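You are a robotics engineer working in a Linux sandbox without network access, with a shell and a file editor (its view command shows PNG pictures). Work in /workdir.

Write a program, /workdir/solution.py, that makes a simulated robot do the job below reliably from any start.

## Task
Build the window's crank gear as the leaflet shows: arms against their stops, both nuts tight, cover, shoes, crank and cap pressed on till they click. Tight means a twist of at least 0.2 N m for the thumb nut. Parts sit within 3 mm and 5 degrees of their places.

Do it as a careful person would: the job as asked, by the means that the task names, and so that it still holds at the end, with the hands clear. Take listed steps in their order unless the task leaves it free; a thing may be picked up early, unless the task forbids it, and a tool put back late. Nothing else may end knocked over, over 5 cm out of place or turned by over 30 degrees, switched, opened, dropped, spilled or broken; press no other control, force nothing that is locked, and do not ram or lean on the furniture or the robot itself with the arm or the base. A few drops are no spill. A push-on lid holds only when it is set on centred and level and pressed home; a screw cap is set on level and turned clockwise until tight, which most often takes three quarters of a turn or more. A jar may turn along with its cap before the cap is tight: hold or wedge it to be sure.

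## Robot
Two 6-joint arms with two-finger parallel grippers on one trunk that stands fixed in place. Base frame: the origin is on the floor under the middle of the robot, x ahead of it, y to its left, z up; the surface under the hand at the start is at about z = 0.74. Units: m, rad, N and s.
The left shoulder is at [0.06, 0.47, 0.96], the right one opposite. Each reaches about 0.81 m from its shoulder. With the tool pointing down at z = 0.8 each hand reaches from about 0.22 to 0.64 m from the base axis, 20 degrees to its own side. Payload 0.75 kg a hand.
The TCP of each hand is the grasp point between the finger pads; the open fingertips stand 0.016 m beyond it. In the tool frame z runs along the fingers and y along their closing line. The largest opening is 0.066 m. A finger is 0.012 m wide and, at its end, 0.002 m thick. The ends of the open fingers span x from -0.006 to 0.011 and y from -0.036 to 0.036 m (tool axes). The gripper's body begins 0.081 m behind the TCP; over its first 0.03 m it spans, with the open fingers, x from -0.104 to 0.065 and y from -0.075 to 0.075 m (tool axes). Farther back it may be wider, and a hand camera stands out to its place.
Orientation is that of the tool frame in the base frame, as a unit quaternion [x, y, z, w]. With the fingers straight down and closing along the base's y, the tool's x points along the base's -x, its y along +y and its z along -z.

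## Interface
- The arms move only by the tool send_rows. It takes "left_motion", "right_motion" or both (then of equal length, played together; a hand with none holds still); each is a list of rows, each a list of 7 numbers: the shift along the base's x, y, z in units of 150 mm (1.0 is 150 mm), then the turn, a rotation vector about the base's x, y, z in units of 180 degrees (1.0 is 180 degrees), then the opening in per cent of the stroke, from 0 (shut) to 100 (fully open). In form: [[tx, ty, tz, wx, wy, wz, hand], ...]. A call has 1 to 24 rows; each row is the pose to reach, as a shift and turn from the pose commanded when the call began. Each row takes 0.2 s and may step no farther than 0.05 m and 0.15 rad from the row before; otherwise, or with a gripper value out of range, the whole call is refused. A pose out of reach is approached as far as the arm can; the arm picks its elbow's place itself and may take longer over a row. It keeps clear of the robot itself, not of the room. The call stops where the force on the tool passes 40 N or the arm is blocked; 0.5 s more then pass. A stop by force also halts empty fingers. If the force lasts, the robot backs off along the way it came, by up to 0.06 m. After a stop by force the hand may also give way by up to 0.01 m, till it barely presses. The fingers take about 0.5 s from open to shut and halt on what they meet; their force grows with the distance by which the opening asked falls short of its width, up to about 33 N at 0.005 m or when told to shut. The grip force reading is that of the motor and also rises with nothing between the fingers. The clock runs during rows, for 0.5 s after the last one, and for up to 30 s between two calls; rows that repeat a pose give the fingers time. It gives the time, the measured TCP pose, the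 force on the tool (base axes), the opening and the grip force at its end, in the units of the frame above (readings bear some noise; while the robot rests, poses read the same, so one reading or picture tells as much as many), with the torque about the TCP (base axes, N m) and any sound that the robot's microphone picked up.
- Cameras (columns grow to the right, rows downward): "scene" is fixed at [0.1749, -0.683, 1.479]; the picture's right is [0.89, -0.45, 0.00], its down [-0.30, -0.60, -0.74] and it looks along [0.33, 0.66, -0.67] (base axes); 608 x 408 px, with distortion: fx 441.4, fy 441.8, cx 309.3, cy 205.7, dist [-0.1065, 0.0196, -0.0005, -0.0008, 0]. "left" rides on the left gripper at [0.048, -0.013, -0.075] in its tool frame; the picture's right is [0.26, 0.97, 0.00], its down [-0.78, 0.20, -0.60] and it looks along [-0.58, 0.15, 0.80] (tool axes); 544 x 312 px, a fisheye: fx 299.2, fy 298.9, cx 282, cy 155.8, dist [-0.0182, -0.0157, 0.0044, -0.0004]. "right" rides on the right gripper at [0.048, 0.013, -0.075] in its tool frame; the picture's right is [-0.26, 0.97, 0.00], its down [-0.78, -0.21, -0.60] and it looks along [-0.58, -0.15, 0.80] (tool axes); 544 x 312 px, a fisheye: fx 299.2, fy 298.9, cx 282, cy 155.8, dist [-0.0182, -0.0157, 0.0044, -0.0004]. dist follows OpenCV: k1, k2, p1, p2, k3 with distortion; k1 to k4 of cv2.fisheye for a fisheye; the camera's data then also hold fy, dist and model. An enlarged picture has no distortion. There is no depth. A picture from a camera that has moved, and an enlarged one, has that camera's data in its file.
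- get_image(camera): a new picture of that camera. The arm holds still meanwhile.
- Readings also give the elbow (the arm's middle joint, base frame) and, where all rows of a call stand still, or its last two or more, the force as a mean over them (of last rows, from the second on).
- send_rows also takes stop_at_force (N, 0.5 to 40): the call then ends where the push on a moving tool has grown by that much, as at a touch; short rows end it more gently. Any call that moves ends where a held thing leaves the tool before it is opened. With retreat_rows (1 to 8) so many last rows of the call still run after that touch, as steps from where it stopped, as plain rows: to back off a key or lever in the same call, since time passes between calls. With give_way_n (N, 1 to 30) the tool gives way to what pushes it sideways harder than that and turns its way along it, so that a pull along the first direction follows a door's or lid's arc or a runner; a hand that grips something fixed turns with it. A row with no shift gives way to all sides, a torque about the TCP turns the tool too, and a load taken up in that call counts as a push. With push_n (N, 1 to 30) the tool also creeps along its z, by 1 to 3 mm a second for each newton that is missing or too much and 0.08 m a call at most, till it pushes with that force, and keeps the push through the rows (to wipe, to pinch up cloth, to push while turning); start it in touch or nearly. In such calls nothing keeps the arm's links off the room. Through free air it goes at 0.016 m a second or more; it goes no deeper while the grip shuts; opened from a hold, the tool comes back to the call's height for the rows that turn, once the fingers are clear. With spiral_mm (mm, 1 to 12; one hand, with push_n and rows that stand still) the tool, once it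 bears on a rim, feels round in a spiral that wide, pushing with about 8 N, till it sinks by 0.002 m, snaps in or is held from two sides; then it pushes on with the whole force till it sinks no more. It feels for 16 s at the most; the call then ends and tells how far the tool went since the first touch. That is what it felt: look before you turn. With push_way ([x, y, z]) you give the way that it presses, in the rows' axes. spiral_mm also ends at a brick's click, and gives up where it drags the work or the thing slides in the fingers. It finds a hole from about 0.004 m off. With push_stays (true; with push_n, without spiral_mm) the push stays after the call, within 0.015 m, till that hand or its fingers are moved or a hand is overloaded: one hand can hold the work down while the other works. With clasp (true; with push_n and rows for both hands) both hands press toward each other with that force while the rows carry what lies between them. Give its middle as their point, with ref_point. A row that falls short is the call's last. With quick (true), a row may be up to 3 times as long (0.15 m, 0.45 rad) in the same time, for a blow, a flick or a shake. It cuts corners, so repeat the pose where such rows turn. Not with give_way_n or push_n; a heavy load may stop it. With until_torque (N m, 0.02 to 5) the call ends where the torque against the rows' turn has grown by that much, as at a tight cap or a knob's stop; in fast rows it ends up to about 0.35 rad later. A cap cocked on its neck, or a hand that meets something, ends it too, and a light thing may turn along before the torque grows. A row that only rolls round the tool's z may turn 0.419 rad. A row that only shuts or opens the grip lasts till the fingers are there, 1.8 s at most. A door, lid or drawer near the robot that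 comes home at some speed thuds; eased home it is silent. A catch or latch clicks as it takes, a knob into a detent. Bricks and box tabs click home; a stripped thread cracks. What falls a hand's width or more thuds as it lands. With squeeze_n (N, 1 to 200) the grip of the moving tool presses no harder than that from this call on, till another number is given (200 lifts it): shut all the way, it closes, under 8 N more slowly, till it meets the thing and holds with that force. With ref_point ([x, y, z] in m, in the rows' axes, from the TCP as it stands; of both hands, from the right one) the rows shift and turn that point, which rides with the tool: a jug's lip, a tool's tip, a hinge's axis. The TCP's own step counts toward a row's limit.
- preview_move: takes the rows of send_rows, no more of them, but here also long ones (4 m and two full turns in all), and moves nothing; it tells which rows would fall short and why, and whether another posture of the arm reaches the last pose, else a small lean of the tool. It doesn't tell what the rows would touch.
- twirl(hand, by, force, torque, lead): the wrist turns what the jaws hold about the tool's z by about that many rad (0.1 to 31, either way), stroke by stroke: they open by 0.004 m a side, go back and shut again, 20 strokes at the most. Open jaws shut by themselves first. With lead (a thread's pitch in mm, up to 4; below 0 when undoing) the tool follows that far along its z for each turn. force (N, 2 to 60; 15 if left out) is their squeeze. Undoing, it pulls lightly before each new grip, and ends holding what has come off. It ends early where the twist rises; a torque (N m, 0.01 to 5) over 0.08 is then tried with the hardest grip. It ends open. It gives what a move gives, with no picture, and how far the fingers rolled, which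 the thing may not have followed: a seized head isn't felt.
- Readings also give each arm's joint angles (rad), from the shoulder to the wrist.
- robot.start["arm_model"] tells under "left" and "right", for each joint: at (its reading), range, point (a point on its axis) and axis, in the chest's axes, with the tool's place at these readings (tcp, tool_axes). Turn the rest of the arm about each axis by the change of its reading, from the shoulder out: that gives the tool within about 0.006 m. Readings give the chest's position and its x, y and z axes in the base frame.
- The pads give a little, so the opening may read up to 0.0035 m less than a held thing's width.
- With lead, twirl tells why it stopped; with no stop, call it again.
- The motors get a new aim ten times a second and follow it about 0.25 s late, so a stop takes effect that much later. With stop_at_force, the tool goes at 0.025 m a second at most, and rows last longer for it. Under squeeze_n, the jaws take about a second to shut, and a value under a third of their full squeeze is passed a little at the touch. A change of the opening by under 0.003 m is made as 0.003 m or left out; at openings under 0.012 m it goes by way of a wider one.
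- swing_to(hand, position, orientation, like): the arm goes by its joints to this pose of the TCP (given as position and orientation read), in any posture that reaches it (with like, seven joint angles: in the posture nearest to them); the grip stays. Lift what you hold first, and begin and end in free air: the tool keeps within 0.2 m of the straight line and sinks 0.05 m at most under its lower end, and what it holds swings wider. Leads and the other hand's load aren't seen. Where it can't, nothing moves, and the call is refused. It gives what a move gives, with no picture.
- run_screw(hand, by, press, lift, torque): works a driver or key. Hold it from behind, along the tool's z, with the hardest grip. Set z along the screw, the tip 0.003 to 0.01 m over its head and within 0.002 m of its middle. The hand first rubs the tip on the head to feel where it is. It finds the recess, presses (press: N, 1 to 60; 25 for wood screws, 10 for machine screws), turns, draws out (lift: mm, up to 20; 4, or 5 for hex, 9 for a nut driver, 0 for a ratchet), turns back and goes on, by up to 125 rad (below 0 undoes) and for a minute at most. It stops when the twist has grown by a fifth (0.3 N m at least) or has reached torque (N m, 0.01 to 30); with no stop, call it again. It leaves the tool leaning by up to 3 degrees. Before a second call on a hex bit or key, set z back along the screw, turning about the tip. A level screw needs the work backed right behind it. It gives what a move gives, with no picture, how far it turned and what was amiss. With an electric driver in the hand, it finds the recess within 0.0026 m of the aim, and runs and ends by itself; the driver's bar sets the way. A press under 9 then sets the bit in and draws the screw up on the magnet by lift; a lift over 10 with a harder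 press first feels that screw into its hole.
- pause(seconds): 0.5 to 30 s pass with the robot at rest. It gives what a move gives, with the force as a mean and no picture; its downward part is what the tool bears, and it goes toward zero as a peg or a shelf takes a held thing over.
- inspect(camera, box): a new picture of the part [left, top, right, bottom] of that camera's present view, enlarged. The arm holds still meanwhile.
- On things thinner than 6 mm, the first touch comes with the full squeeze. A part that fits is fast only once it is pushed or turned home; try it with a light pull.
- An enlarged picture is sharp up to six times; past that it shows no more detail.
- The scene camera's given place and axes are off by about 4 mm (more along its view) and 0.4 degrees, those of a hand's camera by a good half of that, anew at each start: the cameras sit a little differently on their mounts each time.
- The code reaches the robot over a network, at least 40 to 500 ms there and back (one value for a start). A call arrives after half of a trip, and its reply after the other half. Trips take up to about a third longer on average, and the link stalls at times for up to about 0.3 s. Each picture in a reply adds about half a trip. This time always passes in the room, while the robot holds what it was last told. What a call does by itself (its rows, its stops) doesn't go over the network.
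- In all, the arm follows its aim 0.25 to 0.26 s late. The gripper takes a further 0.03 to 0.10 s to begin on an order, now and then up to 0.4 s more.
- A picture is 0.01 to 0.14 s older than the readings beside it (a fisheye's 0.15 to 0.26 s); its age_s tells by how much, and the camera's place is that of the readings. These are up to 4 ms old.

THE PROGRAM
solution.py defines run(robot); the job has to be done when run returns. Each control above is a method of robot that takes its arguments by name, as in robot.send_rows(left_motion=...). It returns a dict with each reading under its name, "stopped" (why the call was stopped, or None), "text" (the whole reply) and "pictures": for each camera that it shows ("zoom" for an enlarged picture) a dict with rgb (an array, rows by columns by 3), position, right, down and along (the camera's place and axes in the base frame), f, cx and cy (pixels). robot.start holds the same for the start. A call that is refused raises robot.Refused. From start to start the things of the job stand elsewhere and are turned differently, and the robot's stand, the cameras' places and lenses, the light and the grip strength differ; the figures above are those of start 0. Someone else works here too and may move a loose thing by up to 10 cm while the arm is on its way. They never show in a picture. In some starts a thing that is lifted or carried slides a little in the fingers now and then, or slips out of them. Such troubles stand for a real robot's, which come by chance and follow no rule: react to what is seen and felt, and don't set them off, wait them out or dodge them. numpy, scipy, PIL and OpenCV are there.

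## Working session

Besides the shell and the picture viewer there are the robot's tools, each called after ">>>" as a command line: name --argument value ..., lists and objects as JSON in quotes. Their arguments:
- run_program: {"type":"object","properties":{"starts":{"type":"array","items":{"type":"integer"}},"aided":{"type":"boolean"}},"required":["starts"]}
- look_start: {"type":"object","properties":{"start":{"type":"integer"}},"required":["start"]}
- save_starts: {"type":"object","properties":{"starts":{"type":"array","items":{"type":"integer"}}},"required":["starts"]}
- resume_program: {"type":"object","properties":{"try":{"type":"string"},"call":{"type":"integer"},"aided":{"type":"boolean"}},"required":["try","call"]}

Start 0 reads:
clock: 0.0
left_position: [0.3264, 0.1364, 1.0315]
left_orientation: [0.002, 1.0, 0.009, -0.007]
left_contact_force: [-0.2, -0.7, 0.8]
left_wrist_torque: [-0.02, -0.01, 0.02]
left_gripper_width: 0.0659
left_finger_force: 0.2
left_joint angles: [0.897, 0.248, 0.0, 1.34, 0.0, 1.576, 0.892]
left_elbow: [0.142, 0.3667, 1.2359]
right_position: [0.3419, -0.0842, 0.9983]
right_orientation: [-0.004, 1.0, -0.009, -0.007]
right_contact_force: [-0.2, -0.5, 0.1]
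right_wrist_torque: [0.02, -0.02, 0.01]
right_gripper_width: 0.0659
right_finger_force: 0.2
right_joint angles: [0.939, 0.443, 0.0, 1.152, 0.002, 1.569, 0.932]
right_elbow: [0.1681, -0.3231, 1.205]
chest position: [-0.0, -0.0001, 0.9599]
chest axes: [[1.0, 0.0, 0.0], [0.0, 1.0, 0.0], [0.0, 0.0, 1.0]]
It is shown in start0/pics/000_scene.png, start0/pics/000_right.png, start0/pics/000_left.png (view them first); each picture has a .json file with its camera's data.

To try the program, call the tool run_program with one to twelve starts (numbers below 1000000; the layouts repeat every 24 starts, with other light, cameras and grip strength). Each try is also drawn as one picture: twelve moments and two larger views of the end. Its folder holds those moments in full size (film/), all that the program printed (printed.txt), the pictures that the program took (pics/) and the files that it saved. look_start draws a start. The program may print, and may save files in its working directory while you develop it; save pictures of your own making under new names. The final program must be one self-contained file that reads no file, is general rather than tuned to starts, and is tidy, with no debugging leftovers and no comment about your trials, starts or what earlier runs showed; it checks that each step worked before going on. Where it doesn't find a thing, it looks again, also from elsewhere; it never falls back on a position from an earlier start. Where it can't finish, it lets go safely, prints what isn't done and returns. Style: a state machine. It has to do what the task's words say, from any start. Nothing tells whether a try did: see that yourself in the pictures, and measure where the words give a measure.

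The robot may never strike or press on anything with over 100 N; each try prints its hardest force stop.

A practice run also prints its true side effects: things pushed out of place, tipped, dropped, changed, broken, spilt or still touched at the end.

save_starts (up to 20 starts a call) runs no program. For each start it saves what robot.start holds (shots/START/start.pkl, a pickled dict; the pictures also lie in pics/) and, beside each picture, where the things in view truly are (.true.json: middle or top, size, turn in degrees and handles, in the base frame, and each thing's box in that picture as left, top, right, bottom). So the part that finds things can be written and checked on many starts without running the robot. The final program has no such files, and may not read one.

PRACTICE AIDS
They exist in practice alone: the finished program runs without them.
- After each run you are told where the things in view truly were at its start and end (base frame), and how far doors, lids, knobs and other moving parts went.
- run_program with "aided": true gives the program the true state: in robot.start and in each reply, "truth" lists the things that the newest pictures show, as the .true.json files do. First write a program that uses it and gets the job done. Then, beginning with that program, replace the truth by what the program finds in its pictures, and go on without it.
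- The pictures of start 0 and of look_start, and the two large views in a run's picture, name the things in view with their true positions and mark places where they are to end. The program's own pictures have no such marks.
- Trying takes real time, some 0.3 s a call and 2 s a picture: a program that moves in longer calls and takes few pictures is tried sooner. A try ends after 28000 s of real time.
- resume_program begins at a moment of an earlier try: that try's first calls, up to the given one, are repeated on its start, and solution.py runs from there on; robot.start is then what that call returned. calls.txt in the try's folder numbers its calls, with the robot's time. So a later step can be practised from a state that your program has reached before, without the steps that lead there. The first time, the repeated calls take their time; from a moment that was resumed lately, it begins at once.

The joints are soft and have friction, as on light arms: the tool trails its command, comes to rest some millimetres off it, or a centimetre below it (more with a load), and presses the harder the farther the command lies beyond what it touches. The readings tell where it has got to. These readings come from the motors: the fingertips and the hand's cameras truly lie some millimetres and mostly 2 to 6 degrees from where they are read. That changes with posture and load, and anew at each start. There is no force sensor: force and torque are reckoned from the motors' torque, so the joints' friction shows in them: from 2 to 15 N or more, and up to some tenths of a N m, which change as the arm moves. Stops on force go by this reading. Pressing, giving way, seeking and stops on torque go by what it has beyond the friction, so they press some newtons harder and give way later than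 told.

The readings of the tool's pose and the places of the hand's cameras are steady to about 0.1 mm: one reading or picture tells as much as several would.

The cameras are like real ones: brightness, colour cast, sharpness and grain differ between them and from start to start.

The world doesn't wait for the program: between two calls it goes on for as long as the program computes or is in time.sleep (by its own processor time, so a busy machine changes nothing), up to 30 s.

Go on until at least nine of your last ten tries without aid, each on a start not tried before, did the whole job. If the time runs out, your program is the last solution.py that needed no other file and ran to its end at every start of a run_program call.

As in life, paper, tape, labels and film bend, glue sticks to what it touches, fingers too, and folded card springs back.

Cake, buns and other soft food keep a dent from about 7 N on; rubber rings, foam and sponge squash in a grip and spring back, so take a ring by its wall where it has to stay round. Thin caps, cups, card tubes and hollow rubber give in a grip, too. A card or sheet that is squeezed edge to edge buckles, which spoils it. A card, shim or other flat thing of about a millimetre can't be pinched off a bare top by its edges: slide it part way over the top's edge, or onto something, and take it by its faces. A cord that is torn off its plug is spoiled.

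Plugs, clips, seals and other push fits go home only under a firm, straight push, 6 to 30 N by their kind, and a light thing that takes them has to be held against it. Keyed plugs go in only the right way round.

```bash
cd /workdir; ls -laR . | head -50; cat start0/pics/*.json; nproc; free -g; python3 -c "import cv2, scipy, numpy; print(cv2.__version__, scipy.__version__, numpy.__version__)"; pip list 2>/dev/null
```

```text
.:
total 16
drwxr-xr-x  4 agent agent 4096 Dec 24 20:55 .
drwxr-xr-x 22 root  root  4096 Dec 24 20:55 ..
drwxr-xr-x  2 agent agent 4096 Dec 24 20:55 pics
drwxr-xr-x  3 agent agent 4096 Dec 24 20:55 start0

./pics:
total 8
drwxr-xr-x 2 agent agent 4096 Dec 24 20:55 .
drwxr-xr-x 4 agent agent 4096 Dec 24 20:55 ..

./start0:
total 12
drwxr-xr-x 3 agent agent 4096 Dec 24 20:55 .
drwxr-xr-x 4 agent agent 4096 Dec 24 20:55 ..
drwxr-xr-x 2 agent agent 4096 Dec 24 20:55 pics

./start0/pics:
total 872
drwxr-xr-x 2 agent agent   4096 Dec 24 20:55 .
drwxr-xr-x 3 agent agent   4096 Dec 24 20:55 ..
-rw-r--r-- 1 agent agent    273 Jan  1  1970 000_left.json
-rw-r--r-- 1 agent agent 242265 Jan  1  1970 000_left.png
-rw-r--r-- 1 agent agent    278 Jan  1  1970 000_right.json
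-rw-r--r-- 1 agent agent 255769 Jan  1  1970 000_right.png
-rw-r--r-- 1 agent agent    276 Jan  1  1970 000_scene.json
-rw-r--r-- 1 agent agent 366712 Jan  1  1970 000_scene.png
{"position": [0.2797, 0.1225, 1.1065], "right": [-0.2513, 0.9677, 0.0183], "down": [0.783, 0.1921, 0.5916], "along": [0.569, 0.163, -0.8061], "f": 299.2, "cx": 282.0, "cy": 155.8, "fy": 298.9, "dist": [-0.0182, -0.0157, 0.0044, -0.0004], "model": "fisheye", "age_s": 0.238}{"position": [0.2948, -0.0701, 1.0741], "right": [0.2489, 0.9683, -0.0217], "down": [0.784, -0.1882, 0.5917], "along": [0.5689, -0.1643, -0.8059], "f": 299.2, "cx": 282.0, "cy": 155.8, "fy": 298.9, "dist": [-0.0182, -0.0157, 0.0044, -0.0004], "model": "fisheye", "age_s": 0.179}{"position": [0.1749, -0.683, 1.479], "right": [0.8941, -0.448, 0.0], "down": [-0.3019, -0.6025, -0.7388], "along": [0.3309, 0.6605, -0.6739], "f": 441.4, "cx": 309.3, "cy": 205.7, "fy": 441.8, "dist": [-0.1065, 0.0196, -0.0005, -0.0008, 0], "model": "radial", "age_s": 0.112}2
               total        used        free      shared  buff/cache   available
Mem:               3           0           3           0           0           3
Swap:              0           0           0
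4.12.0 1.16.1 2.3.5
```

View /workdir/start0/pics/000_scene.png

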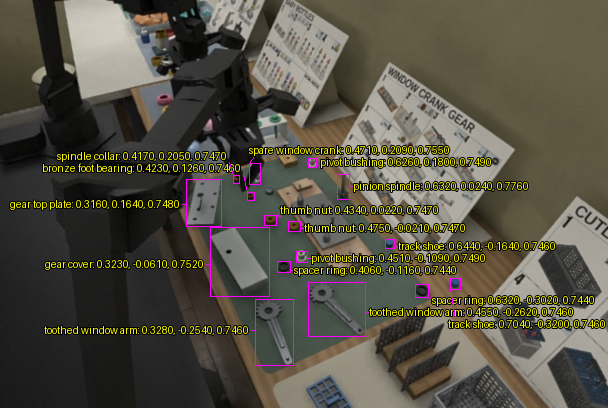

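View /workdir/start0/pics/000_right.png

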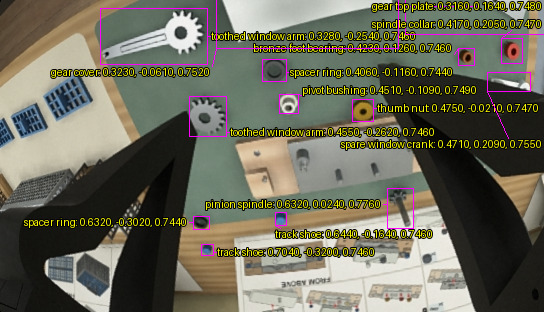

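View /workdir/start0/pics/000_left.png

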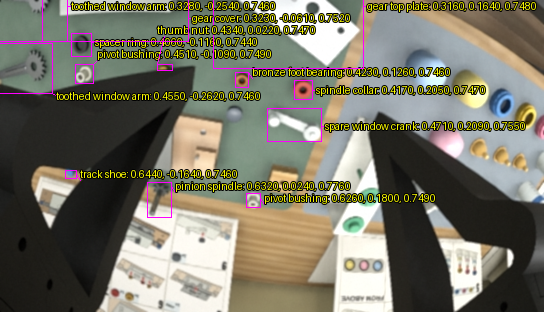

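>>> save_starts --starts '[0,1,2,3,4,5,6,7,8,9,10,11]'

```text
shots/0: start.pkl, pics/000_scene.true.json, pics/000_right.true.json, pics/000_left.true.json
shots/1: start.pkl, pics/000_scene.true.json, pics/000_right.true.json, pics/000_left.true.json
shots/2: start.pkl, pics/000_scene.true.json, pics/000_right.true.json, pics/000_left.true.json
shots/3: start.pkl, pics/000_scene.true.json, pics/000_right.true.json, pics/000_left.true.json
shots/4: start.pkl, pics/000_scene.true.json, pics/000_right.true.json, pics/000_left.true.json
shots/5: start.pkl, pics/000_scene.true.json, pics/000_right.true.json, pics/000_left.true.json
shots/6: start.pkl, pics/000_scene.true.json, pics/000_right.true.json, pics/000_left.true.json
shots/7: start.pkl, pics/000_scene.true.json, pics/000_right.true.json, pics/000_left.true.json
shots/8: start.pkl, pics/000_scene.true.json, pics/000_right.true.json, pics/000_left.true.json
shots/9: start.pkl, pics/000_scene.true.json, pics/000_right.true.json, pics/000_left.true.json
shots/10: start.pkl, pics/000_scene.true.json, pics/000_right.true.json, pics/000_left.true.json
shots/11: start.pkl, pics/000_scene.true.json, pics/000_right.true.json, pics/000_left.true.json
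```

```bash
cd /workdir; ls shots/0/pics; python3 -c "
import json,pickle
for c in ['scene','right']:
    d=json.load(open(f'shots/0/pics/000_{c}.true.json'))
    print(type(d))
    for t in (d if isinstance(d,list) else d.items()): print(t)
s=pickle.load(open('shots/0/start.pkl','rb'))
for k,v in s.items():
    if k!='pictures': print(k,':',v)
for k,v in s['pictures'].items(): print(k,{a:(b if a!='rgb' else b.shape) for a,b in v.items()})
"
```

```text
000_left.json
000_left.png
000_left.true.json
000_right.json
000_right.png
000_right.true.json
000_scene.json
000_scene.png
000_scene.true.json
<class 'dict'>
('time_s', 0.0)
('things', [{'name': 'pivot bushing', 'centre': [0.626, 0.18, 0.749], 'size': [0.02, 0.02, 0.018], 'yaw': 168.0, 'tilt': 0, 'foot_top_z': [0.74, 0.757], 'box': [308, 158, 316, 167]}, {'name': 'toothed window arm', 'centre': [0.328, -0.254, 0.746], 'size': [0.146, 0.053, 0.013], 'yaw': -95.0, 'tilt': 0, 'foot_top_z': [0.74, 0.753], 'box': [255, 299, 293, 365]}, {'name': 'spacer ring', 'centre': [0.632, -0.302, 0.744], 'size': [0.025, 0.025, 0.008], 'yaw': -59.0, 'tilt': 0, 'foot_top_z': [0.74, 0.748], 'box': [415, 284, 428, 297]}, {'name': 'pivot bushing', 'centre': [0.451, -0.109, 0.749], 'size': [0.02, 0.02, 0.018], 'yaw': 104.0, 'tilt': 0, 'foot_top_z': [0.74, 0.757], 'box': [296, 251, 307, 262]}, {'name': 'toothed window arm', 'centre': [0.455, -0.262, 0.746], 'size': [0.146, 0.053, 0.013], 'yaw': -77.0, 'tilt': 0, 'foot_top_z': [0.74, 0.753], 'box': [308, 282, 365, 336]}, {'name': 'spacer ring', 'centre': [0.406, -0.116, 0.744], 'size': [0.025, 0.025, 0.008], 'yaw': -100.0, 'tilt': 0, 'foot_top_z': [0.74, 0.748], 'box': [277, 261, 290, 272]}, {'name': 'bronze foot bearing', 'centre': [0.423, 0.126, 0.746], 'size': [0.015, 0.015, 0.012], 'yaw':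 40.0, 'tilt': 0, 'foot_top_z': [0.74, 0.752], 'box': [247, 192, 254, 200]}, {'name': 'pinion spindle', 'centre': [0.632, 0.024, 0.776], 'size': [0.029, 0.029, 0.072], 'yaw': -155.0, 'tilt': 0, 'foot_top_z': [0.74, 0.812], 'box': [337, 174, 349, 199]}, {'name': 'gear top plate', 'centre': [0.316, 0.164, 0.748], 'size': [0.168, 0.064, 0.017], 'yaw': -114.0, 'tilt': 0, 'foot_top_z': [0.74, 0.757], 'box': [186, 179, 221, 226]}, {'name': 'spindle collar', 'centre': [0.417, 0.205, 0.747], 'size': [0.022, 0.022, 0.014], 'yaw': -23.0, 'tilt': 0, 'foot_top_z': [0.74, 0.754], 'box': [233, 175, 239, 183]}, {'name': 'track shoe', 'centre': [0.644, -0.164, 0.746], 'size': [0.018, 0.018, 0.013], 'yaw': -63.0, 'tilt': 0, 'foot_top_z': [0.74, 0.753], 'box': [385, 239, 394, 248]}, {'name': 'thumb nut', 'centre': [0.434, 0.022, 0.747], 'size': [0.024, 0.024, 0.014], 'yaw': 13.0, 'tilt': 0, 'foot_top_z': [0.74, 0.754], 'box': [264, 215, 276, 225]}, {'name': 'track shoe', 'centre': [0.704, -0.32, 0.746], 'size': [0.018, 0.018, 0.013], 'yaw': 6.0, 'tilt': 0, 'foot_top_z': [0.74, 0.753], 'box': [450, 278, 460, 289]}, {'name': 'thumb nut', 'centre': [0.475, -0.021, 0.747], 'size': [0.024, 0.024, 0.014], 'yaw': 173.0, 'tilt': 0, 'foot_top_z': [0.74, 0.754], 'box': [288, 221, 300, 231]}, {'name': 'gear cover', 'centre': [0.323, -0.061, 0.752], 'size': [0.168, 0.059, 0.024], 'yaw': -86.0, 'tilt': 0, 'foot_top_z': [0.74, 0.764], 'box': [210, 227, 269, 296]}, {'name': 'spare window crank', 'centre': [0.471, 0.209, 0.755], 'size': [0.08, 0.024, 0.03], 'yaw': -103.0, 'tilt': 0, 'foot_top_z': [0.74, 0.77], 'box': [249, 163, 260, 184]}])
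<class 'dict'>
('time_s', 0.0)
('things', [{'name': 'pivot bushing', 'centre': [0.626, 0.18, 0.749], 'size': [0.02, 0.02, 0.018], 'yaw': 168.0, 'tilt': 0, 'foot_top_z': [0.74, 0.757]}, {'name': 'toothed window arm', 'centre': [0.328, -0.254, 0.746], 'size': [0.146, 0.053, 0.013], 'yaw': -95.0, 'tilt': 0, 'foot_top_z': [0.74, 0.753], 'box': [100, 8, 207, 64]}, {'name': 'spacer ring', 'centre': [0.632, -0.302, 0.744], 'size': [0.025, 0.025, 0.008], 'yaw': -59.0, 'tilt': 0, 'foot_top_z': [0.74, 0.748], 'box': [193, 216, 209, 229]}, {'name': 'pivot bushing', 'centre': [0.451, -0.109, 0.749], 'size': [0.02, 0.02, 0.018], 'yaw': 104.0, 'tilt': 0, 'foot_top_z': [0.74, 0.757], 'box': [279, 94, 298, 113]}, {'name': 'toothed window arm', 'centre': [0.455, -0.262, 0.746], 'size': [0.146, 0.053, 0.013], 'yaw': -77.0, 'tilt': 0, 'foot_top_z': [0.74, 0.753], 'box': [189, 96, 226, 136]}, {'name': 'spacer ring', 'centre': [0.406, -0.116, 0.744], 'size': [0.025, 0.025, 0.008], 'yaw': -100.0, 'tilt': 0, 'foot_top_z': [0.74, 0.748], 'box': [262, 59, 286, 81]}, {'name': 'bronze foot bearing', 'centre': [0.423, 0.126, 0.746], 'size': [0.015, 0.015, 0.012], 'yaw': 40.0, 'tilt': 0, 'foot_top_z': [0.74, 0.752], 'box': [458, 48, 474, 65]}, {'name': 'pinion spindle', 'centre': [0.632, 0.024, 0.776], 'size': [0.029, 0.029, 0.072], 'yaw': -155.0, 'tilt': 0, 'foot_top_z': [0.74, 0.812], 'box': [387, 188, 413, 228]}, {'name': 'gear top plate', 'centre': [0.316, 0.164, 0.748], 'size': [0.168, 0.064, 0.017], 'yaw': -114.0, 'tilt': 0, 'foot_top_z': [0.74, 0.757], 'box': [405, -86, 547, 34]}, {'name': 'spindle collar', 'centre': [0.417, 0.205, 0.747], 'size': [0.022, 0.022, 0.014], 'yaw': -23.0, 'tilt': 0, 'foot_top_z': [0.74, 0.754], 'box': [501, 38, 522, 63]}, {'name': 'track shoe', 'centre': [0.644, -0.164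, 0.746], 'size': [0.018, 0.018, 0.013], 'yaw': -63.0, 'tilt': 0, 'foot_top_z': [0.74, 0.753], 'box': [275, 212, 286, 225]}, {'name': 'thumb nut', 'centre': [0.434, 0.022, 0.747], 'size': [0.024, 0.024, 0.014], 'yaw': 13.0, 'tilt': 0, 'foot_top_z': [0.74, 0.754]}, {'name': 'track shoe', 'centre': [0.704, -0.32, 0.746], 'size': [0.018, 0.018, 0.013], 'yaw': 6.0, 'tilt': 0, 'foot_top_z': [0.74, 0.753], 'box': [201, 244, 213, 255]}, {'name': 'thumb nut', 'centre': [0.475, -0.021, 0.747], 'size': [0.024, 0.024, 0.014], 'yaw': 173.0, 'tilt': 0, 'foot_top_z': [0.74, 0.754], 'box': [352, 99, 373, 121]}, {'name': 'gear cover', 'centre': [0.323, -0.061, 0.752], 'size': [0.168, 0.059, 0.024], 'yaw': -86.0, 'tilt': 0, 'foot_top_z': [0.74, 0.764], 'box': [216, -54, 398, 48]}, {'name': 'spare window crank', 'centre': [0.471, 0.209, 0.755], 'size': [0.08, 0.024, 0.03], 'yaw': -103.0, 'tilt': 0, 'foot_top_z': [0.74, 0.77], 'box': [487, 72, 530, 91]}])
stopped : None
text : clock: 0.0
left_position: [0.3264, 0.1364, 1.0315]
left_orientation: [0.002, 1.0, 0.009, -0.007]
left_contact_force: [-0.2, -0.7, 0.8]
left_wrist_torque: [-0.02, -0.01, 0.02]
left_gripper_width: 0.0659
left_finger_force: 0.2
left_joint angles: [0.897, 0.248, 0.0, 1.34, 0.0, 1.576, 0.892]
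left_elbow: [0.142, 0.3667, 1.2359]
right_position: [0.3419, -0.0842, 0.9983]
right_orientation: [-0.004, 1.0, -0.009, -0.007]
right_contact_force: [-0.2, -0.5, 0.1]
right_wrist_torque: [0.02, -0.02, 0.01]
right_gripper_width: 0.0659
right_finger_force: 0.2
right_joint angles: [0.939, 0.443, 0.0, 1.152, 0.002, 1.569, 0.932]
right_elbow: [0.1681, -0.3231, 1.205]
chest position: [-0.0, -0.0001, 0.9599]
chest axes: [[1.0, 0.0, 0.0], [0.0, 1.0, 0.0], [0.0, 0.0, 1.0]]
clock : 0.0
left_position : [0.3264, 0.1364, 1.0315]
left_orientation : [0.002, 1.0, 0.009, -0.007]
left_contact_force : [-0.2, -0.7, 0.8]
left_wrist_torque : [-0.02, -0.01, 0.02]
left_gripper_width : 0.0659
left_finger_force : 0.2
left_joint angles : [0.897, 0.248, 0.0, 1.34, 0.0, 1.576, 0.892]
left_elbow : [0.142, 0.3667, 1.2359]
right_position : [0.3419, -0.0842, 0.9983]
right_orientation : [-0.004, 1.0, -0.009, -0.007]
right_contact_force : [-0.2, -0.5, 0.1]
right_wrist_torque : [0.02, -0.02, 0.01]
right_gripper_width : 0.0659
right_finger_force : 0.2
right_joint angles : [0.939, 0.443, 0.0, 1.152, 0.002, 1.569, 0.932]
right_elbow : [0.1681, -0.3231, 1.205]
chest position : [-0.0, -0.0001, 0.9599]
chest axes : [[1.0, 0.0, 0.0], [0.0, 1.0, 0.0], [0.0, 0.0, 1.0]]
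arm_model : {'left': {'at': [0.89692, 0.24766, 0.0, 1.34006, 0.0, 1.57621, 0.89169], 'range': [[-3.05433, 3.05433], [-1.81514, 1.22173], [0.0, 0.0], [0.03491, 3.10669], [-3.05433, 3.05433], [-1.8326, 2.19911], [-3.05433, 3.05433]], 'point': [[0.06, 0.47, -0.048], [0.06, 0.47, 0.0], [0.06, 0.47, 0.0], [0.1419, 0.3674, 0.2763], [0.2667, 0.2112, 0.2729], [0.3291, 0.133, 0.2712], [0.3276, 0.1349, 0.1665]], 'axis': [[0.0, 0.0, -1.0], [0.7814, 0.624, 0.0], [0.0, 0.0, 0.0], [0.7814, 0.624, 0.0], [-0.6239, 0.7813, 0.0169], [0.7814, 0.624, 0.0], [0.014, -0.0175, 0.9998]], 'slides': [False, False, False, False, False, False, False], 'tcp': [0.3264, 0.1365, 0.0715], 'tool_axes': [[-0.9999, 0.0044, 0.0132], [0.0046, 0.9998, 0.0174], [-0.0132, 0.0175, -0.9998]]}, 'right': {'at': [0.93951, 0.44349, 0.0, 1.15192, 0.00087, 1.5694, 0.93166], 'range': [[-3.05433, 3.05433], [-1.81514, 1.22173], [0.0, 0.0], [0.03491, 3.10669], [-3.05433, 3.05433], [-1.8326, 2.19911], [-3.05433, 3.05433]], 'point': [[0.06, -0.47, -0.0481], [0.06, -0.47, 0.0], [0.06, -0.47, 0.0], [0.1677, -0.3227, 0.2454], [0.2857, -0.1613, 0.2405], [0.3447, -0.0805, 0.238], [0.3432, -0.0825, 0.1333]], 'axis': [[0.0, 0.0, 1.0], [-0.8073, 0.5902, 0.0], [0.0, 0.0, 0.0], [-0.8073, 0.5902, 0.0], [0.59, 0.807, -0.0247], [-0.8073, 0.5902, 0.0009], [-0.0145, -0.0182, -0.9997]], 'slides': [False, False, False, False, False, False, False], 'tcp': [0.3419, -0.0842, 0.0383], 'tool_axes': [[-0.9999, -0.0069, 0.0138], [-0.0071, 0.9998, -0.0181], [-0.0137, -0.0182, -0.9997]]}}
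scene {'position': array([ 0.1749, -0.683 ,  1.479 ]), 'right': array([ 0.8941, -0.448 ,  0.    ]), 'down': array([-0.3019, -0.6025, -0.7388]), 'along': array([ 0.3309,  0.6605, -0.6739]), 'f': 441.4, 'cx': 309.3, 'cy': 205.7, 'fy': 441.8, 'dist': array([-0.1065,  0.0196, -0.0005, -0.0008,  0.    ]), 'model': 'radial', 'age_s': 0.112, 'rgb': (408, 608, 3)}
right {'position': array([ 0.2948, -0.0701,  1.0741]), 'right': array([ 0.2489,  0.9683, -0.0217]), 'down': array([ 0.784 , -0.1882,  0.5917]), 'along': array([ 0.5689, -0.1643, -0.8059]), 'f': 299.2, 'cx': 282.0, 'cy': 155.8, 'fy': 298.9, 'dist': array([-0.0182, -0.0157,  0.0044, -0.0004]), 'model': 'fisheye', 'age_s': 0.179, 'rgb': (312, 544, 3)}
left {'position': array([0.2797, 0.1225, 1.1065]), 'right': array([-0.2513,  0.9677,  0.0183]), 'down': array([0.783 , 0.1921, 0.5916]), 'along': array([ 0.569 ,  0.163 , -0.8061]), 'f': 299.2, 'cx': 282.0, 'cy': 155.8, 'fy': 298.9, 'dist': array([-0.0182, -0.0157,  0.0044, -0.0004]), 'model': 'fisheye', 'age_s': 0.238, 'rgb': (312, 544, 3)}
```

View /workdir/shots/0/pics/000_scene.png

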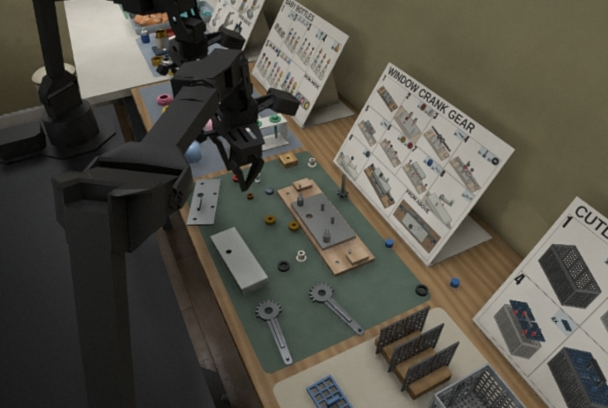

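```bash
cd /workdir; cat > solution.py <<'EOF'
import numpy as np
def run(robot):
    r=robot.inspect(camera="scene", box=[325,55,525,270])
    print(r["text"]); print({k:(v if k!='rgb' else v.shape) for k,v in r["pictures"]["zoom"].items()})
    for box in ([350,60,450,130],[420,100,520,170],[330,110,430,180],[400,150,500,220],[360,190,460,260],
                [265,165,385,280],[170,140,330,250],[200,220,380,370],[270,140,370,210]):
        r=robot.inspect(camera="scene", box=box)
    print(robot.start.keys())
    print([m for m in dir(robot) if not m.startswith('_')])
EOF
```

```text
(no output)
```

>>> run_program --starts '[0]' --aided true

```text
start 0: the program ran to its end; ended at 4 s after 10 calls; force stops 0; side effects: none; picture: runs/002_start0/film.png
truly, at the start (base frame, m): pivot bushing middle [0.626, 0.18, 0.749], turned 168.0 degrees; toothed window arm middle [0.328, -0.254, 0.746], turned -95.0 degrees; spacer ring middle [0.632, -0.302, 0.744], turned -59.0 degrees; pivot bushing middle [0.451, -0.109, 0.749], turned 104.0 degrees; toothed window arm middle [0.455, -0.262, 0.746], turned -77.0 degrees; spacer ring middle [0.406, -0.116, 0.744], turned -100.0 degrees; bronze foot bearing middle [0.423, 0.126, 0.746], turned 40.0 degrees; pinion spindle middle [0.632, 0.024, 0.776], turned -155.0 degrees; gear top plate middle [0.316, 0.164, 0.748], turned -114.0 degrees; spindle collar middle [0.417, 0.205, 0.747], turned -23.0 degrees; track shoe middle [0.644, -0.164, 0.746], turned -63.0 degrees; thumb nut middle [0.434, 0.022, 0.747], turned 13.0 degrees; track shoe middle [0.704, -0.32, 0.746], turned 6.0 degrees; thumb nut middle [0.475, -0.021, 0.747], turned 173.0 degrees; gear cover middle [0.323, -0.061,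 0.752], turned -86.0 degrees; spare window crank middle [0.471, 0.209, 0.755], turned -103.0 degrees
truly, at the end (base frame, m): pivot bushing middle [0.626, 0.18, 0.749], turned 168.0 degrees; toothed window arm middle [0.328, -0.254, 0.746], turned -95.0 degrees; spacer ring middle [0.632, -0.302, 0.744], turned -59.0 degrees; pivot bushing middle [0.451, -0.109, 0.749], turned 104.0 degrees; toothed window arm middle [0.455, -0.262, 0.746], turned -77.0 degrees; spacer ring middle [0.406, -0.116, 0.744], turned -100.0 degrees; bronze foot bearing middle [0.423, 0.126, 0.746], turned 40.0 degrees; pinion spindle middle [0.632, 0.024, 0.776], turned -155.0 degrees; gear top plate middle [0.316, 0.164, 0.748], turned -114.0 degrees; spindle collar middle [0.417, 0.205, 0.747], turned -23.0 degrees; track shoe middle [0.644, -0.164, 0.746], turned -63.0 degrees; thumb nut middle [0.434, 0.022, 0.747], turned 13.0 degrees; track shoe middle [0.704, -0.32, 0.746], turned 6.0 degrees; thumb nut middle [0.475, -0.021, 0.747], turned 173.0 degrees; gear cover middle [0.323, -0.061, 0.752], turned -86.0 degrees; spare window crank middle [0.471, 0.209, 0.755], turned -103.0 degrees
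1.84 times; it has an f, cx and cy of its own
{'position': array([ 0.1749, -0.683 ,  1.479 ]), 'right': array([ 0.8941, -0.448 ,  0.    ]), 'down': array([-0.3019, -0.6025, -0.7388]), 'along': array([ 0.3309,  0.6605, -0.6739]), 'f': 811.8, 'cx': 83.0, 'cy': 287.7, 'age_s': 0.062, 'rgb': (410, 608, 3)}
dict_keys(['stopped', 'text', 'clock', 'left_position', 'left_orientation', 'left_contact_force', 'left_wrist_torque', 'left_gripper_width', 'left_finger_force', 'left_joint angles', 'left_elbow', 'right_position', 'right_orientation', 'right_contact_force', 'right_wrist_torque', 'right_gripper_width', 'right_finger_force', 'right_joint angles', 'right_elbow', 'chest position', 'chest axes', 'truth', 'pictures', 'arm_model'])
['Refused', 'start']
```

```bash
cd /workdir; ls -R runs/002_start0; cat runs/002_start0/calls.txt
```

```text
runs/002_start0:
calls.txt
film
film.png
pics
printed.txt
solution.py

runs/002_start0/film:
00_0s.png
01_0s.png
02_0s.png
03_0s.png
04_0s.png
05_0s.png
06_4s.png
07_4s.png
08_4s.png
09_4s.png
10_4s.png
11_4s.png

runs/002_start0/pics:
000_left.json
000_left.png
000_right.json
000_right.png
000_scene.json
000_scene.png
001_zoom.json
001_zoom.png
002_zoom.json
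002_zoom.png
003_zoom.json
003_zoom.png
004_zoom.json
004_zoom.png
005_zoom.json
005_zoom.png
006_zoom.json
006_zoom.png
007_zoom.json
007_zoom.png
008_zoom.json
008_zoom.png
009_zoom.json
009_zoom.png
010_zoom.json
010_zoom.png
1 0.1 s inspect
2 0.6 s inspect
3 0.9 s inspect
4 1.3 s inspect
5 1.6 s inspect
6 2.0 s inspect
7 2.5 s inspect
8 2.8 s inspect
9 3.2 s inspect
10 3.6 s inspect
```

View /workdir/runs/002_start0/pics/001_zoom.png

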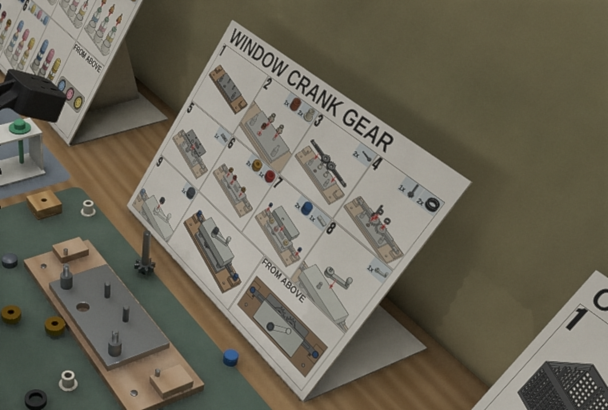

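View /workdir/runs/002_start0/pics/002_zoom.png

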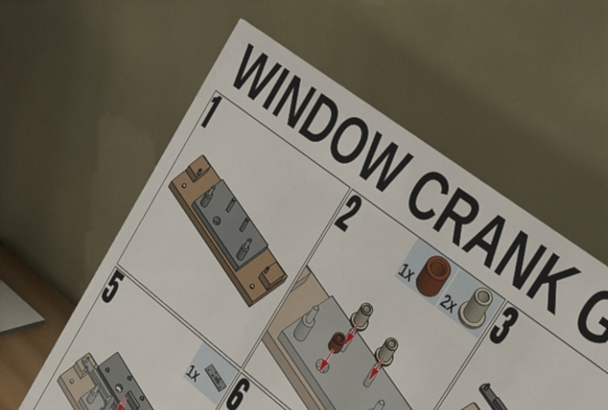

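View /workdir/runs/002_start0/pics/007_zoom.png

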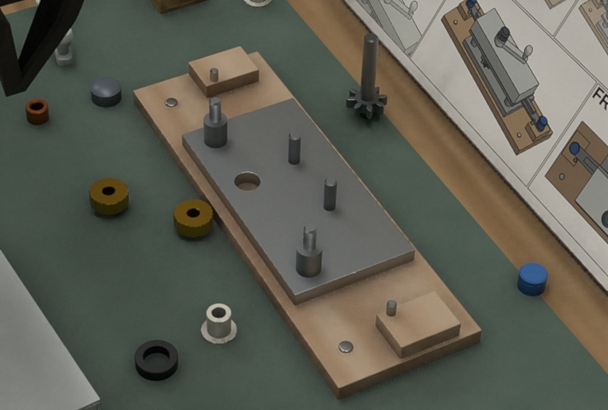

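View /workdir/runs/002_start0/film.png

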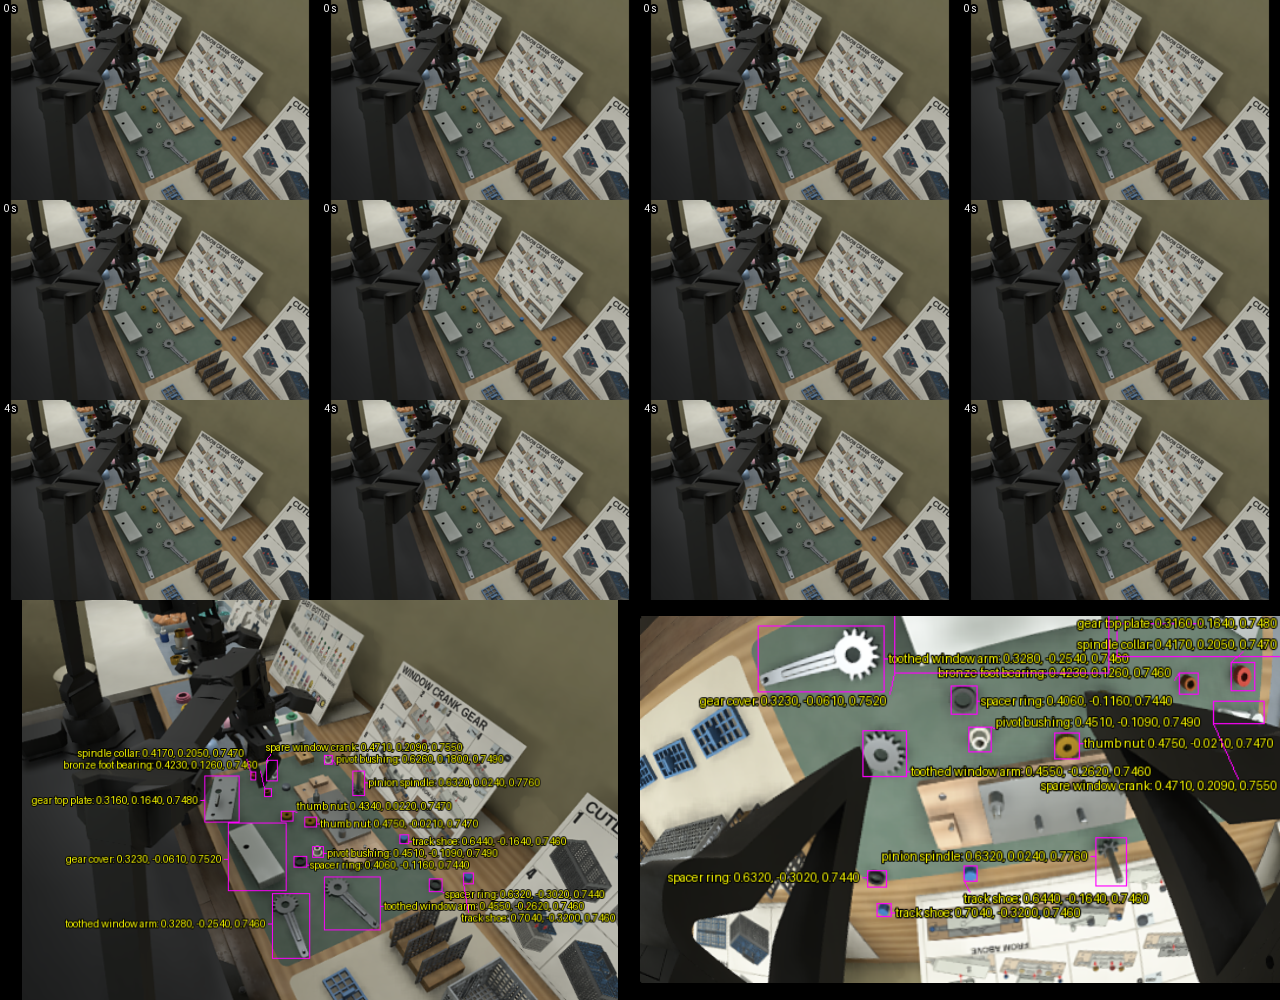

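```bash
cd /workdir; mkdir -p dev; cat > dev/base0.py <<'EOF'
import numpy as np, cv2, pickle
from scipy.spatial.transform import Rotation as Rot
DOWN=np.array([[-1.,0,0],[0,1,0],[0,0,-1]])
def Rz(a): return Rot.from_rotvec([0,0,a]).as_matrix()
def Ry(a): return Rot.from_rotvec([0,a,0]).as_matrix()
def Rx(a): return Rot.from_rotvec([a,0,0]).as_matrix()
class H:
    def __init__(s,robot,name):
        s.r=robot; s.n=name; s.last=robot.start
        s.p=np.array(robot.start[name+'_position']); s.R=Rot.from_quat(robot.start[name+'_orientation']).as_matrix(); s.g=100
    def move(s,p=None,R=None,g=None,step=0.04,hold=0,**kw):
        p=s.p if p is None else np.array(p,float); R=s.R if R is None else R; g=s.g if g is None else g
        d=p-s.p; w=Rot.from_matrix(R@s.R.T).as_rotvec()
        n=max(1,int(np.ceil(max(np.linalg.norm(d)/step,np.linalg.norm(w)/0.14))))
        if n+hold>24:
            s.move(s.p+d/2,Rot.from_rotvec(w/2).as_matrix()@s.R,g,step,**kw); return s.move(p,R,g,step,hold,**kw)
        rows=[[*(d*k/n/0.15),*(w*k/n/np.pi),g] for k in list(range(1,n+1))+[n]*hold]
        r=s.r.send_rows(**{s.n+'_motion':[[float(x) for x in q] for q in rows]},**kw)
        s.p,s.R,s.g,s.last=p,R,g,r
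        return r
    def pos(s): return np.array(s.last[s.n+'_position'])
    def rot(s): return Rot.from_quat(s.last[s.n+'_orientation']).as_matrix()
EOF
cat dev/base0.py > solution.py; cat >> solution.py <<'EOF'
def run(robot):
    R=H(robot,'right'); L=H(robot,'left')
    r=L.move([0.3,0.35,1.03],DOWN)
    print(r['text'], r['pictures'].keys())
    r=R.move([0.52,-0.05,1.0],Ry(-0.6)@DOWN@Rz(-0.26))
    print(r['text'])
    r=robot.get_image(camera='right')
    print(r['text'])
    r=robot.get_image(camera='scene')
    for y in (20,100,180):
        for x in (130,240,340):
            r=robot.inspect(camera='right',box=[x,y,x+130,y+90])
EOF
```

```text
(no output)
```

>>> run_program --starts '[0]'

```text
start 0: the program ran to its end; ended at 8 s after 13 calls; force stops 0; side effects: none; picture: runs/003_start0/film.png
truly, at the start (base frame, m): pivot bushing middle [0.626, 0.18, 0.749], turned 168.0 degrees; toothed window arm middle [0.328, -0.254, 0.746], turned -95.0 degrees; spacer ring middle [0.632, -0.302, 0.744], turned -59.0 degrees; pivot bushing middle [0.451, -0.109, 0.749], turned 104.0 degrees; toothed window arm middle [0.455, -0.262, 0.746], turned -77.0 degrees; spacer ring middle [0.406, -0.116, 0.744], turned -100.0 degrees; bronze foot bearing middle [0.423, 0.126, 0.746], turned 40.0 degrees; pinion spindle middle [0.632, 0.024, 0.776], turned -155.0 degrees; gear top plate middle [0.316, 0.164, 0.748], turned -114.0 degrees; spindle collar middle [0.417, 0.205, 0.747], turned -23.0 degrees; track shoe middle [0.644, -0.164, 0.746], turned -63.0 degrees; thumb nut middle [0.434, 0.022, 0.747], turned 13.0 degrees; track shoe middle [0.704, -0.32, 0.746], turned 6.0 degrees; thumb nut middle [0.475, -0.021, 0.747],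 turned 173.0 degrees; gear cover middle [0.323, -0.061, 0.752], turned -86.0 degrees; spare window crank middle [0.471, 0.209, 0.755], turned -103.0 degrees
truly, at the end (base frame, m): pivot bushing middle [0.626, 0.18, 0.749], turned 168.0 degrees; toothed window arm middle [0.328, -0.254, 0.746], turned -95.0 degrees; spacer ring middle [0.632, -0.302, 0.744], turned -59.0 degrees; pivot bushing middle [0.451, -0.109, 0.749], turned 104.0 degrees; toothed window arm middle [0.455, -0.262, 0.746], turned -77.0 degrees; spacer ring middle [0.406, -0.116, 0.744], turned -100.0 degrees; bronze foot bearing middle [0.423, 0.126, 0.746], turned 40.0 degrees; pinion spindle middle [0.632, 0.024, 0.776], turned -155.0 degrees; gear top plate middle [0.316, 0.164, 0.748], turned -114.0 degrees; spindle collar middle [0.417, 0.205, 0.747], turned -23.0 degrees; track shoe middle [0.644, -0.164, 0.746], turned -63.0 degrees; thumb nut middle [0.434, 0.022, 0.747], turned 13.0 degrees; track shoe middle [0.704, -0.32, 0.746], turned 6.0 degrees; thumb nut middle [0.475, -0.021, 0.747], turned 173.0 degrees; gear cover middle [0.323, -0.061, 0.752], turned -86.0 degrees; spare window crank middle [0.471, 0.209, 0.755], turned -103.0 degrees
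clock: 1.9
left_position: [0.301, 0.3498, 1.0344]
left_orientation: [-0.002, 1.0, -0.002, 0.002]
left_contact_force: [4.2, -3.0, 2.5]
left_wrist_torque: [0.0, -0.09, 0.08]
left_gripper_width: 0.0659
left_finger_force: 0.1
left_joint angles: [0.461, -0.295, 0.0, 1.965, 0.003, 1.466, 0.463]
left_elbow: [0.033, 0.4829, 1.2639]
right_position: [0.3417, -0.0841, 0.9983]
right_orientation: [-0.004, 1.0, -0.009, -0.007]
right_contact_force: [1.8, 2.1, 1.1]
right_wrist_torque: [-0.04, 0.11, -0.01]
right_gripper_width: 0.0659
right_finger_force: 0.1
right_joint angles: [0.939, 0.443, 0.0, 1.152, 0.002, 1.569, 0.932]
right_elbow: [0.1681, -0.3231, 1.205]
left joints allow a turn about the tool's z of: [3.491, -2.618]
chest position: [-0.0, -0.0001, 0.9599]
chest axes: [[1.0, 0.0, 0.0], [0.0, 1.0, 0.0], [0.0, 0.0, 1.0]] dict_keys([])
clock: 3.8
left_position: [0.2995, 0.3502, 1.0337]
left_orientation: [0.0, 1.0, -0.004, -0.001]
left_contact_force: [3.4, -2.9, 1.7]
left_wrist_torque: [0.1, 0.05, 0.09]
left_gripper_width: 0.0659
left_finger_force: 0.1
left_joint angles: [0.457, -0.298, 0.0, 1.972, 0.009, 1.466, 0.456]
left_elbow: [0.032, 0.484, 1.264]
right_position: [0.5166, -0.0477, 0.9993]
right_orientation: [-0.129, 0.949, -0.032, 0.286]
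right_contact_force: [-9.5, -11.2, -3.2]
right_wrist_torque: [0.11, 0.03, -0.05]
right_gripper_width: 0.0659
right_finger_force: 0.1
right_joint angles: [0.881, 0.737, 0.0, 0.756, -0.452, 1.276, 0.661]
right_elbow: [0.2159, -0.281, 1.1421]
right joints allow a turn about the tool's z of: [2.269, -3.665]
chest position: [-0.0, -0.0001, 0.9599]
chest axes: [[1.0, 0.0, 0.0], [0.0, 1.0, 0.0], [0.0, 0.0, 1.0]]
taken
```

```bash
cd /workdir; ls runs/003_start0/pics; cat > dev/mont.py <<'EOF'
import sys,cv2,numpy as np
def mont(files,cols,out,scale=1.0,label=True):
    ims=[cv2.imread(f) if isinstance(f,str) else f for f in files]
    if scale!=1: ims=[cv2.resize(i,None,fx=scale,fy=scale,interpolation=cv2.INTER_AREA if scale<1 else cv2.INTER_CUBIC) for i in ims]
    h=max(i.shape[0] for i in ims); w=max(i.shape[1] for i in ims)
    rows=(len(ims)+cols-1)//cols
    M=np.zeros((rows*h,cols*w,3),np.uint8)
    for k,i in enumerate(ims):
        y,x=k//cols*h,k%cols*w
        M[y:y+i.shape[0],x:x+i.shape[1]]=i
        if label and isinstance(files[k],str): cv2.putText(M,files[k].split('/')[-1][:-4],(x+3,y+14),0,0.45,(0,255,255),1)
    cv2.imwrite(out,M)
if __name__=='__main__':
    mont(sys.argv[4:],int(sys.argv[2]),sys.argv[1],float(sys.argv[3]))
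EOF
python3 dev/mont.py /tmp/m.png 2 1 runs/003_start0/pics/00[1-4]*.png
```

```text
000_left.json
000_left.png
000_right.json
000_right.png
000_scene.json
000_scene.png
003_right.json
003_right.png
004_scene.json
004_scene.png
005_zoom.json
005_zoom.png
006_zoom.json
006_zoom.png
007_zoom.json
007_zoom.png
008_zoom.json
008_zoom.png
009_zoom.json
009_zoom.png
010_zoom.json
010_zoom.png
011_zoom.json
011_zoom.png
012_zoom.json
012_zoom.png
013_zoom.json
013_zoom.png
```

View /tmp/m.png

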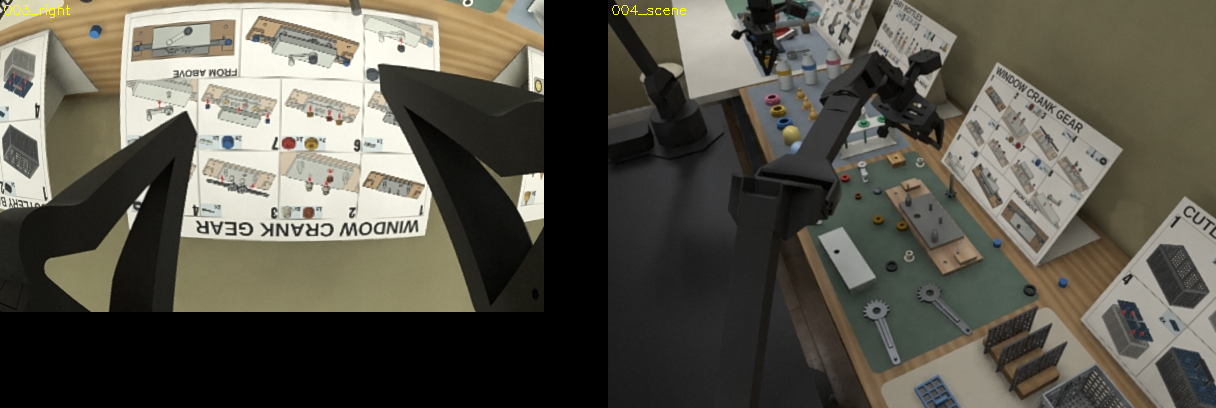

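```bash
cd /workdir; cat dev/base0.py > solution.py; cat >> solution.py <<'EOF'
def run(robot):
    R=H(robot,'right'); L=H(robot,'left')
    r=L.move([0.3,0.35,1.03],DOWN)
    Q=Ry(-0.6)@DOWN@Rz(-0.26)
    r=R.move([0.52,-0.05,1.0],Q)
    for box in ([275,148,367,222],[193,148,285,222],[275,76,367,152],[193,76,285,152],[240,5,367,80],[122,10,245,80]):
        r=robot.inspect(camera='right',box=box)
    r=R.move([0.52,0.03,1.0],Q)
    robot.get_image(camera='right')
    for box in ([280,148,380,222],[280,76,380,152],[280,5,380,80]):
        r=robot.inspect(camera='right',box=box)
    r=R.move([0.52,-0.14,1.0],Q)
    robot.get_image(camera='right')
    for box in ([190,148,290,222],[190,76,290,152],[190,5,330,80]):
        r=robot.inspect(camera='right',box=box)
EOF
```

```text
(no output)
```

>>> run_program --starts '[0]' --aided true

```text
start 0: the program ran to its end; ended at 12 s after 18 calls; force stops 0; side effects: none; picture: runs/004_start0/film.png
truly, at the start (base frame, m): pivot bushing middle [0.626, 0.18, 0.749], turned 168.0 degrees; toothed window arm middle [0.328, -0.254, 0.746], turned -95.0 degrees; spacer ring middle [0.632, -0.302, 0.744], turned -59.0 degrees; pivot bushing middle [0.451, -0.109, 0.749], turned 104.0 degrees; toothed window arm middle [0.455, -0.262, 0.746], turned -77.0 degrees; spacer ring middle [0.406, -0.116, 0.744], turned -100.0 degrees; bronze foot bearing middle [0.423, 0.126, 0.746], turned 40.0 degrees; pinion spindle middle [0.632, 0.024, 0.776], turned -155.0 degrees; gear top plate middle [0.316, 0.164, 0.748], turned -114.0 degrees; spindle collar middle [0.417, 0.205, 0.747], turned -23.0 degrees; track shoe middle [0.644, -0.164, 0.746], turned -63.0 degrees; thumb nut middle [0.434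, 0.022, 0.747], turned 13.0 degrees; track shoe middle [0.704, -0.32, 0.746], turned 6.0 degrees; thumb nut middle [0.475, -0.021, 0.747], turned 173.0 degrees; gear cover middle [0.323, -0.061, 0.752], turned -86.0 degrees; spare window crank middle [0.471, 0.209, 0.755], turned -103.0 degrees
truly, at the end (base frame, m): pivot bushing middle [0.626, 0.18, 0.749], turned 168.0 degrees; toothed window arm middle [0.328, -0.254, 0.746], turned -95.0 degrees; spacer ring middle [0.632, -0.302, 0.744], turned -59.0 degrees; pivot bushing middle [0.451, -0.109, 0.749], turned 104.0 degrees; toothed window arm middle [0.455, -0.262, 0.746], turned -77.0 degrees; spacer ring middle [0.406, -0.116, 0.744], turned -100.0 degrees; bronze foot bearing middle [0.423, 0.126, 0.746], turned 40.0 degrees; pinion spindle middle [0.632, 0.024, 0.776], turned -155.0 degrees; gear top plate middle [0.316, 0.164, 0.748], turned -114.0 degrees; spindle collar middle [0.417, 0.205, 0.747], turned -23.0 degrees; track shoe middle [0.644, -0.164, 0.746], turned -63.0 degrees; thumb nut middle [0.434, 0.022, 0.747], turned 13.0 degrees; track shoe middle [0.704, -0.32, 0.746], turned 6.0 degrees; thumb nut middle [0.475, -0.021, 0.747], turned 173.0 degrees; gear cover middle [0.323, -0.061, 0.752], turned -86.0 degrees; spare window crank middle [0.471, 0.209, 0.755], turned -103.0 degrees
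```

```bash
cd /workdir; python3 -c "
import sys,glob,cv2; sys.path.insert(0,'dev')
from mont import mont
fs=sorted(glob.glob('runs/004_start0/pics/*zoom.png')); print(fs)
ims=[cv2.rotate(cv2.imread(f),cv2.ROTATE_180) for f in fs]
mont(ims[:6],2,'/tmp/m.png',1.4); mont(ims[6:],2,'/tmp/m2.png',1.4)
"
```

```text
['runs/004_start0/pics/003_zoom.png', 'runs/004_start0/pics/004_zoom.png', 'runs/004_start0/pics/005_zoom.png', 'runs/004_start0/pics/006_zoom.png', 'runs/004_start0/pics/008_zoom.png', 'runs/004_start0/pics/009_zoom.png', 'runs/004_start0/pics/012_zoom.png', 'runs/004_start0/pics/013_zoom.png', 'runs/004_start0/pics/014_zoom.png', 'runs/004_start0/pics/018_zoom.png', 'runs/004_start0/pics/019_zoom.png', 'runs/004_start0/pics/020_zoom.png']
```

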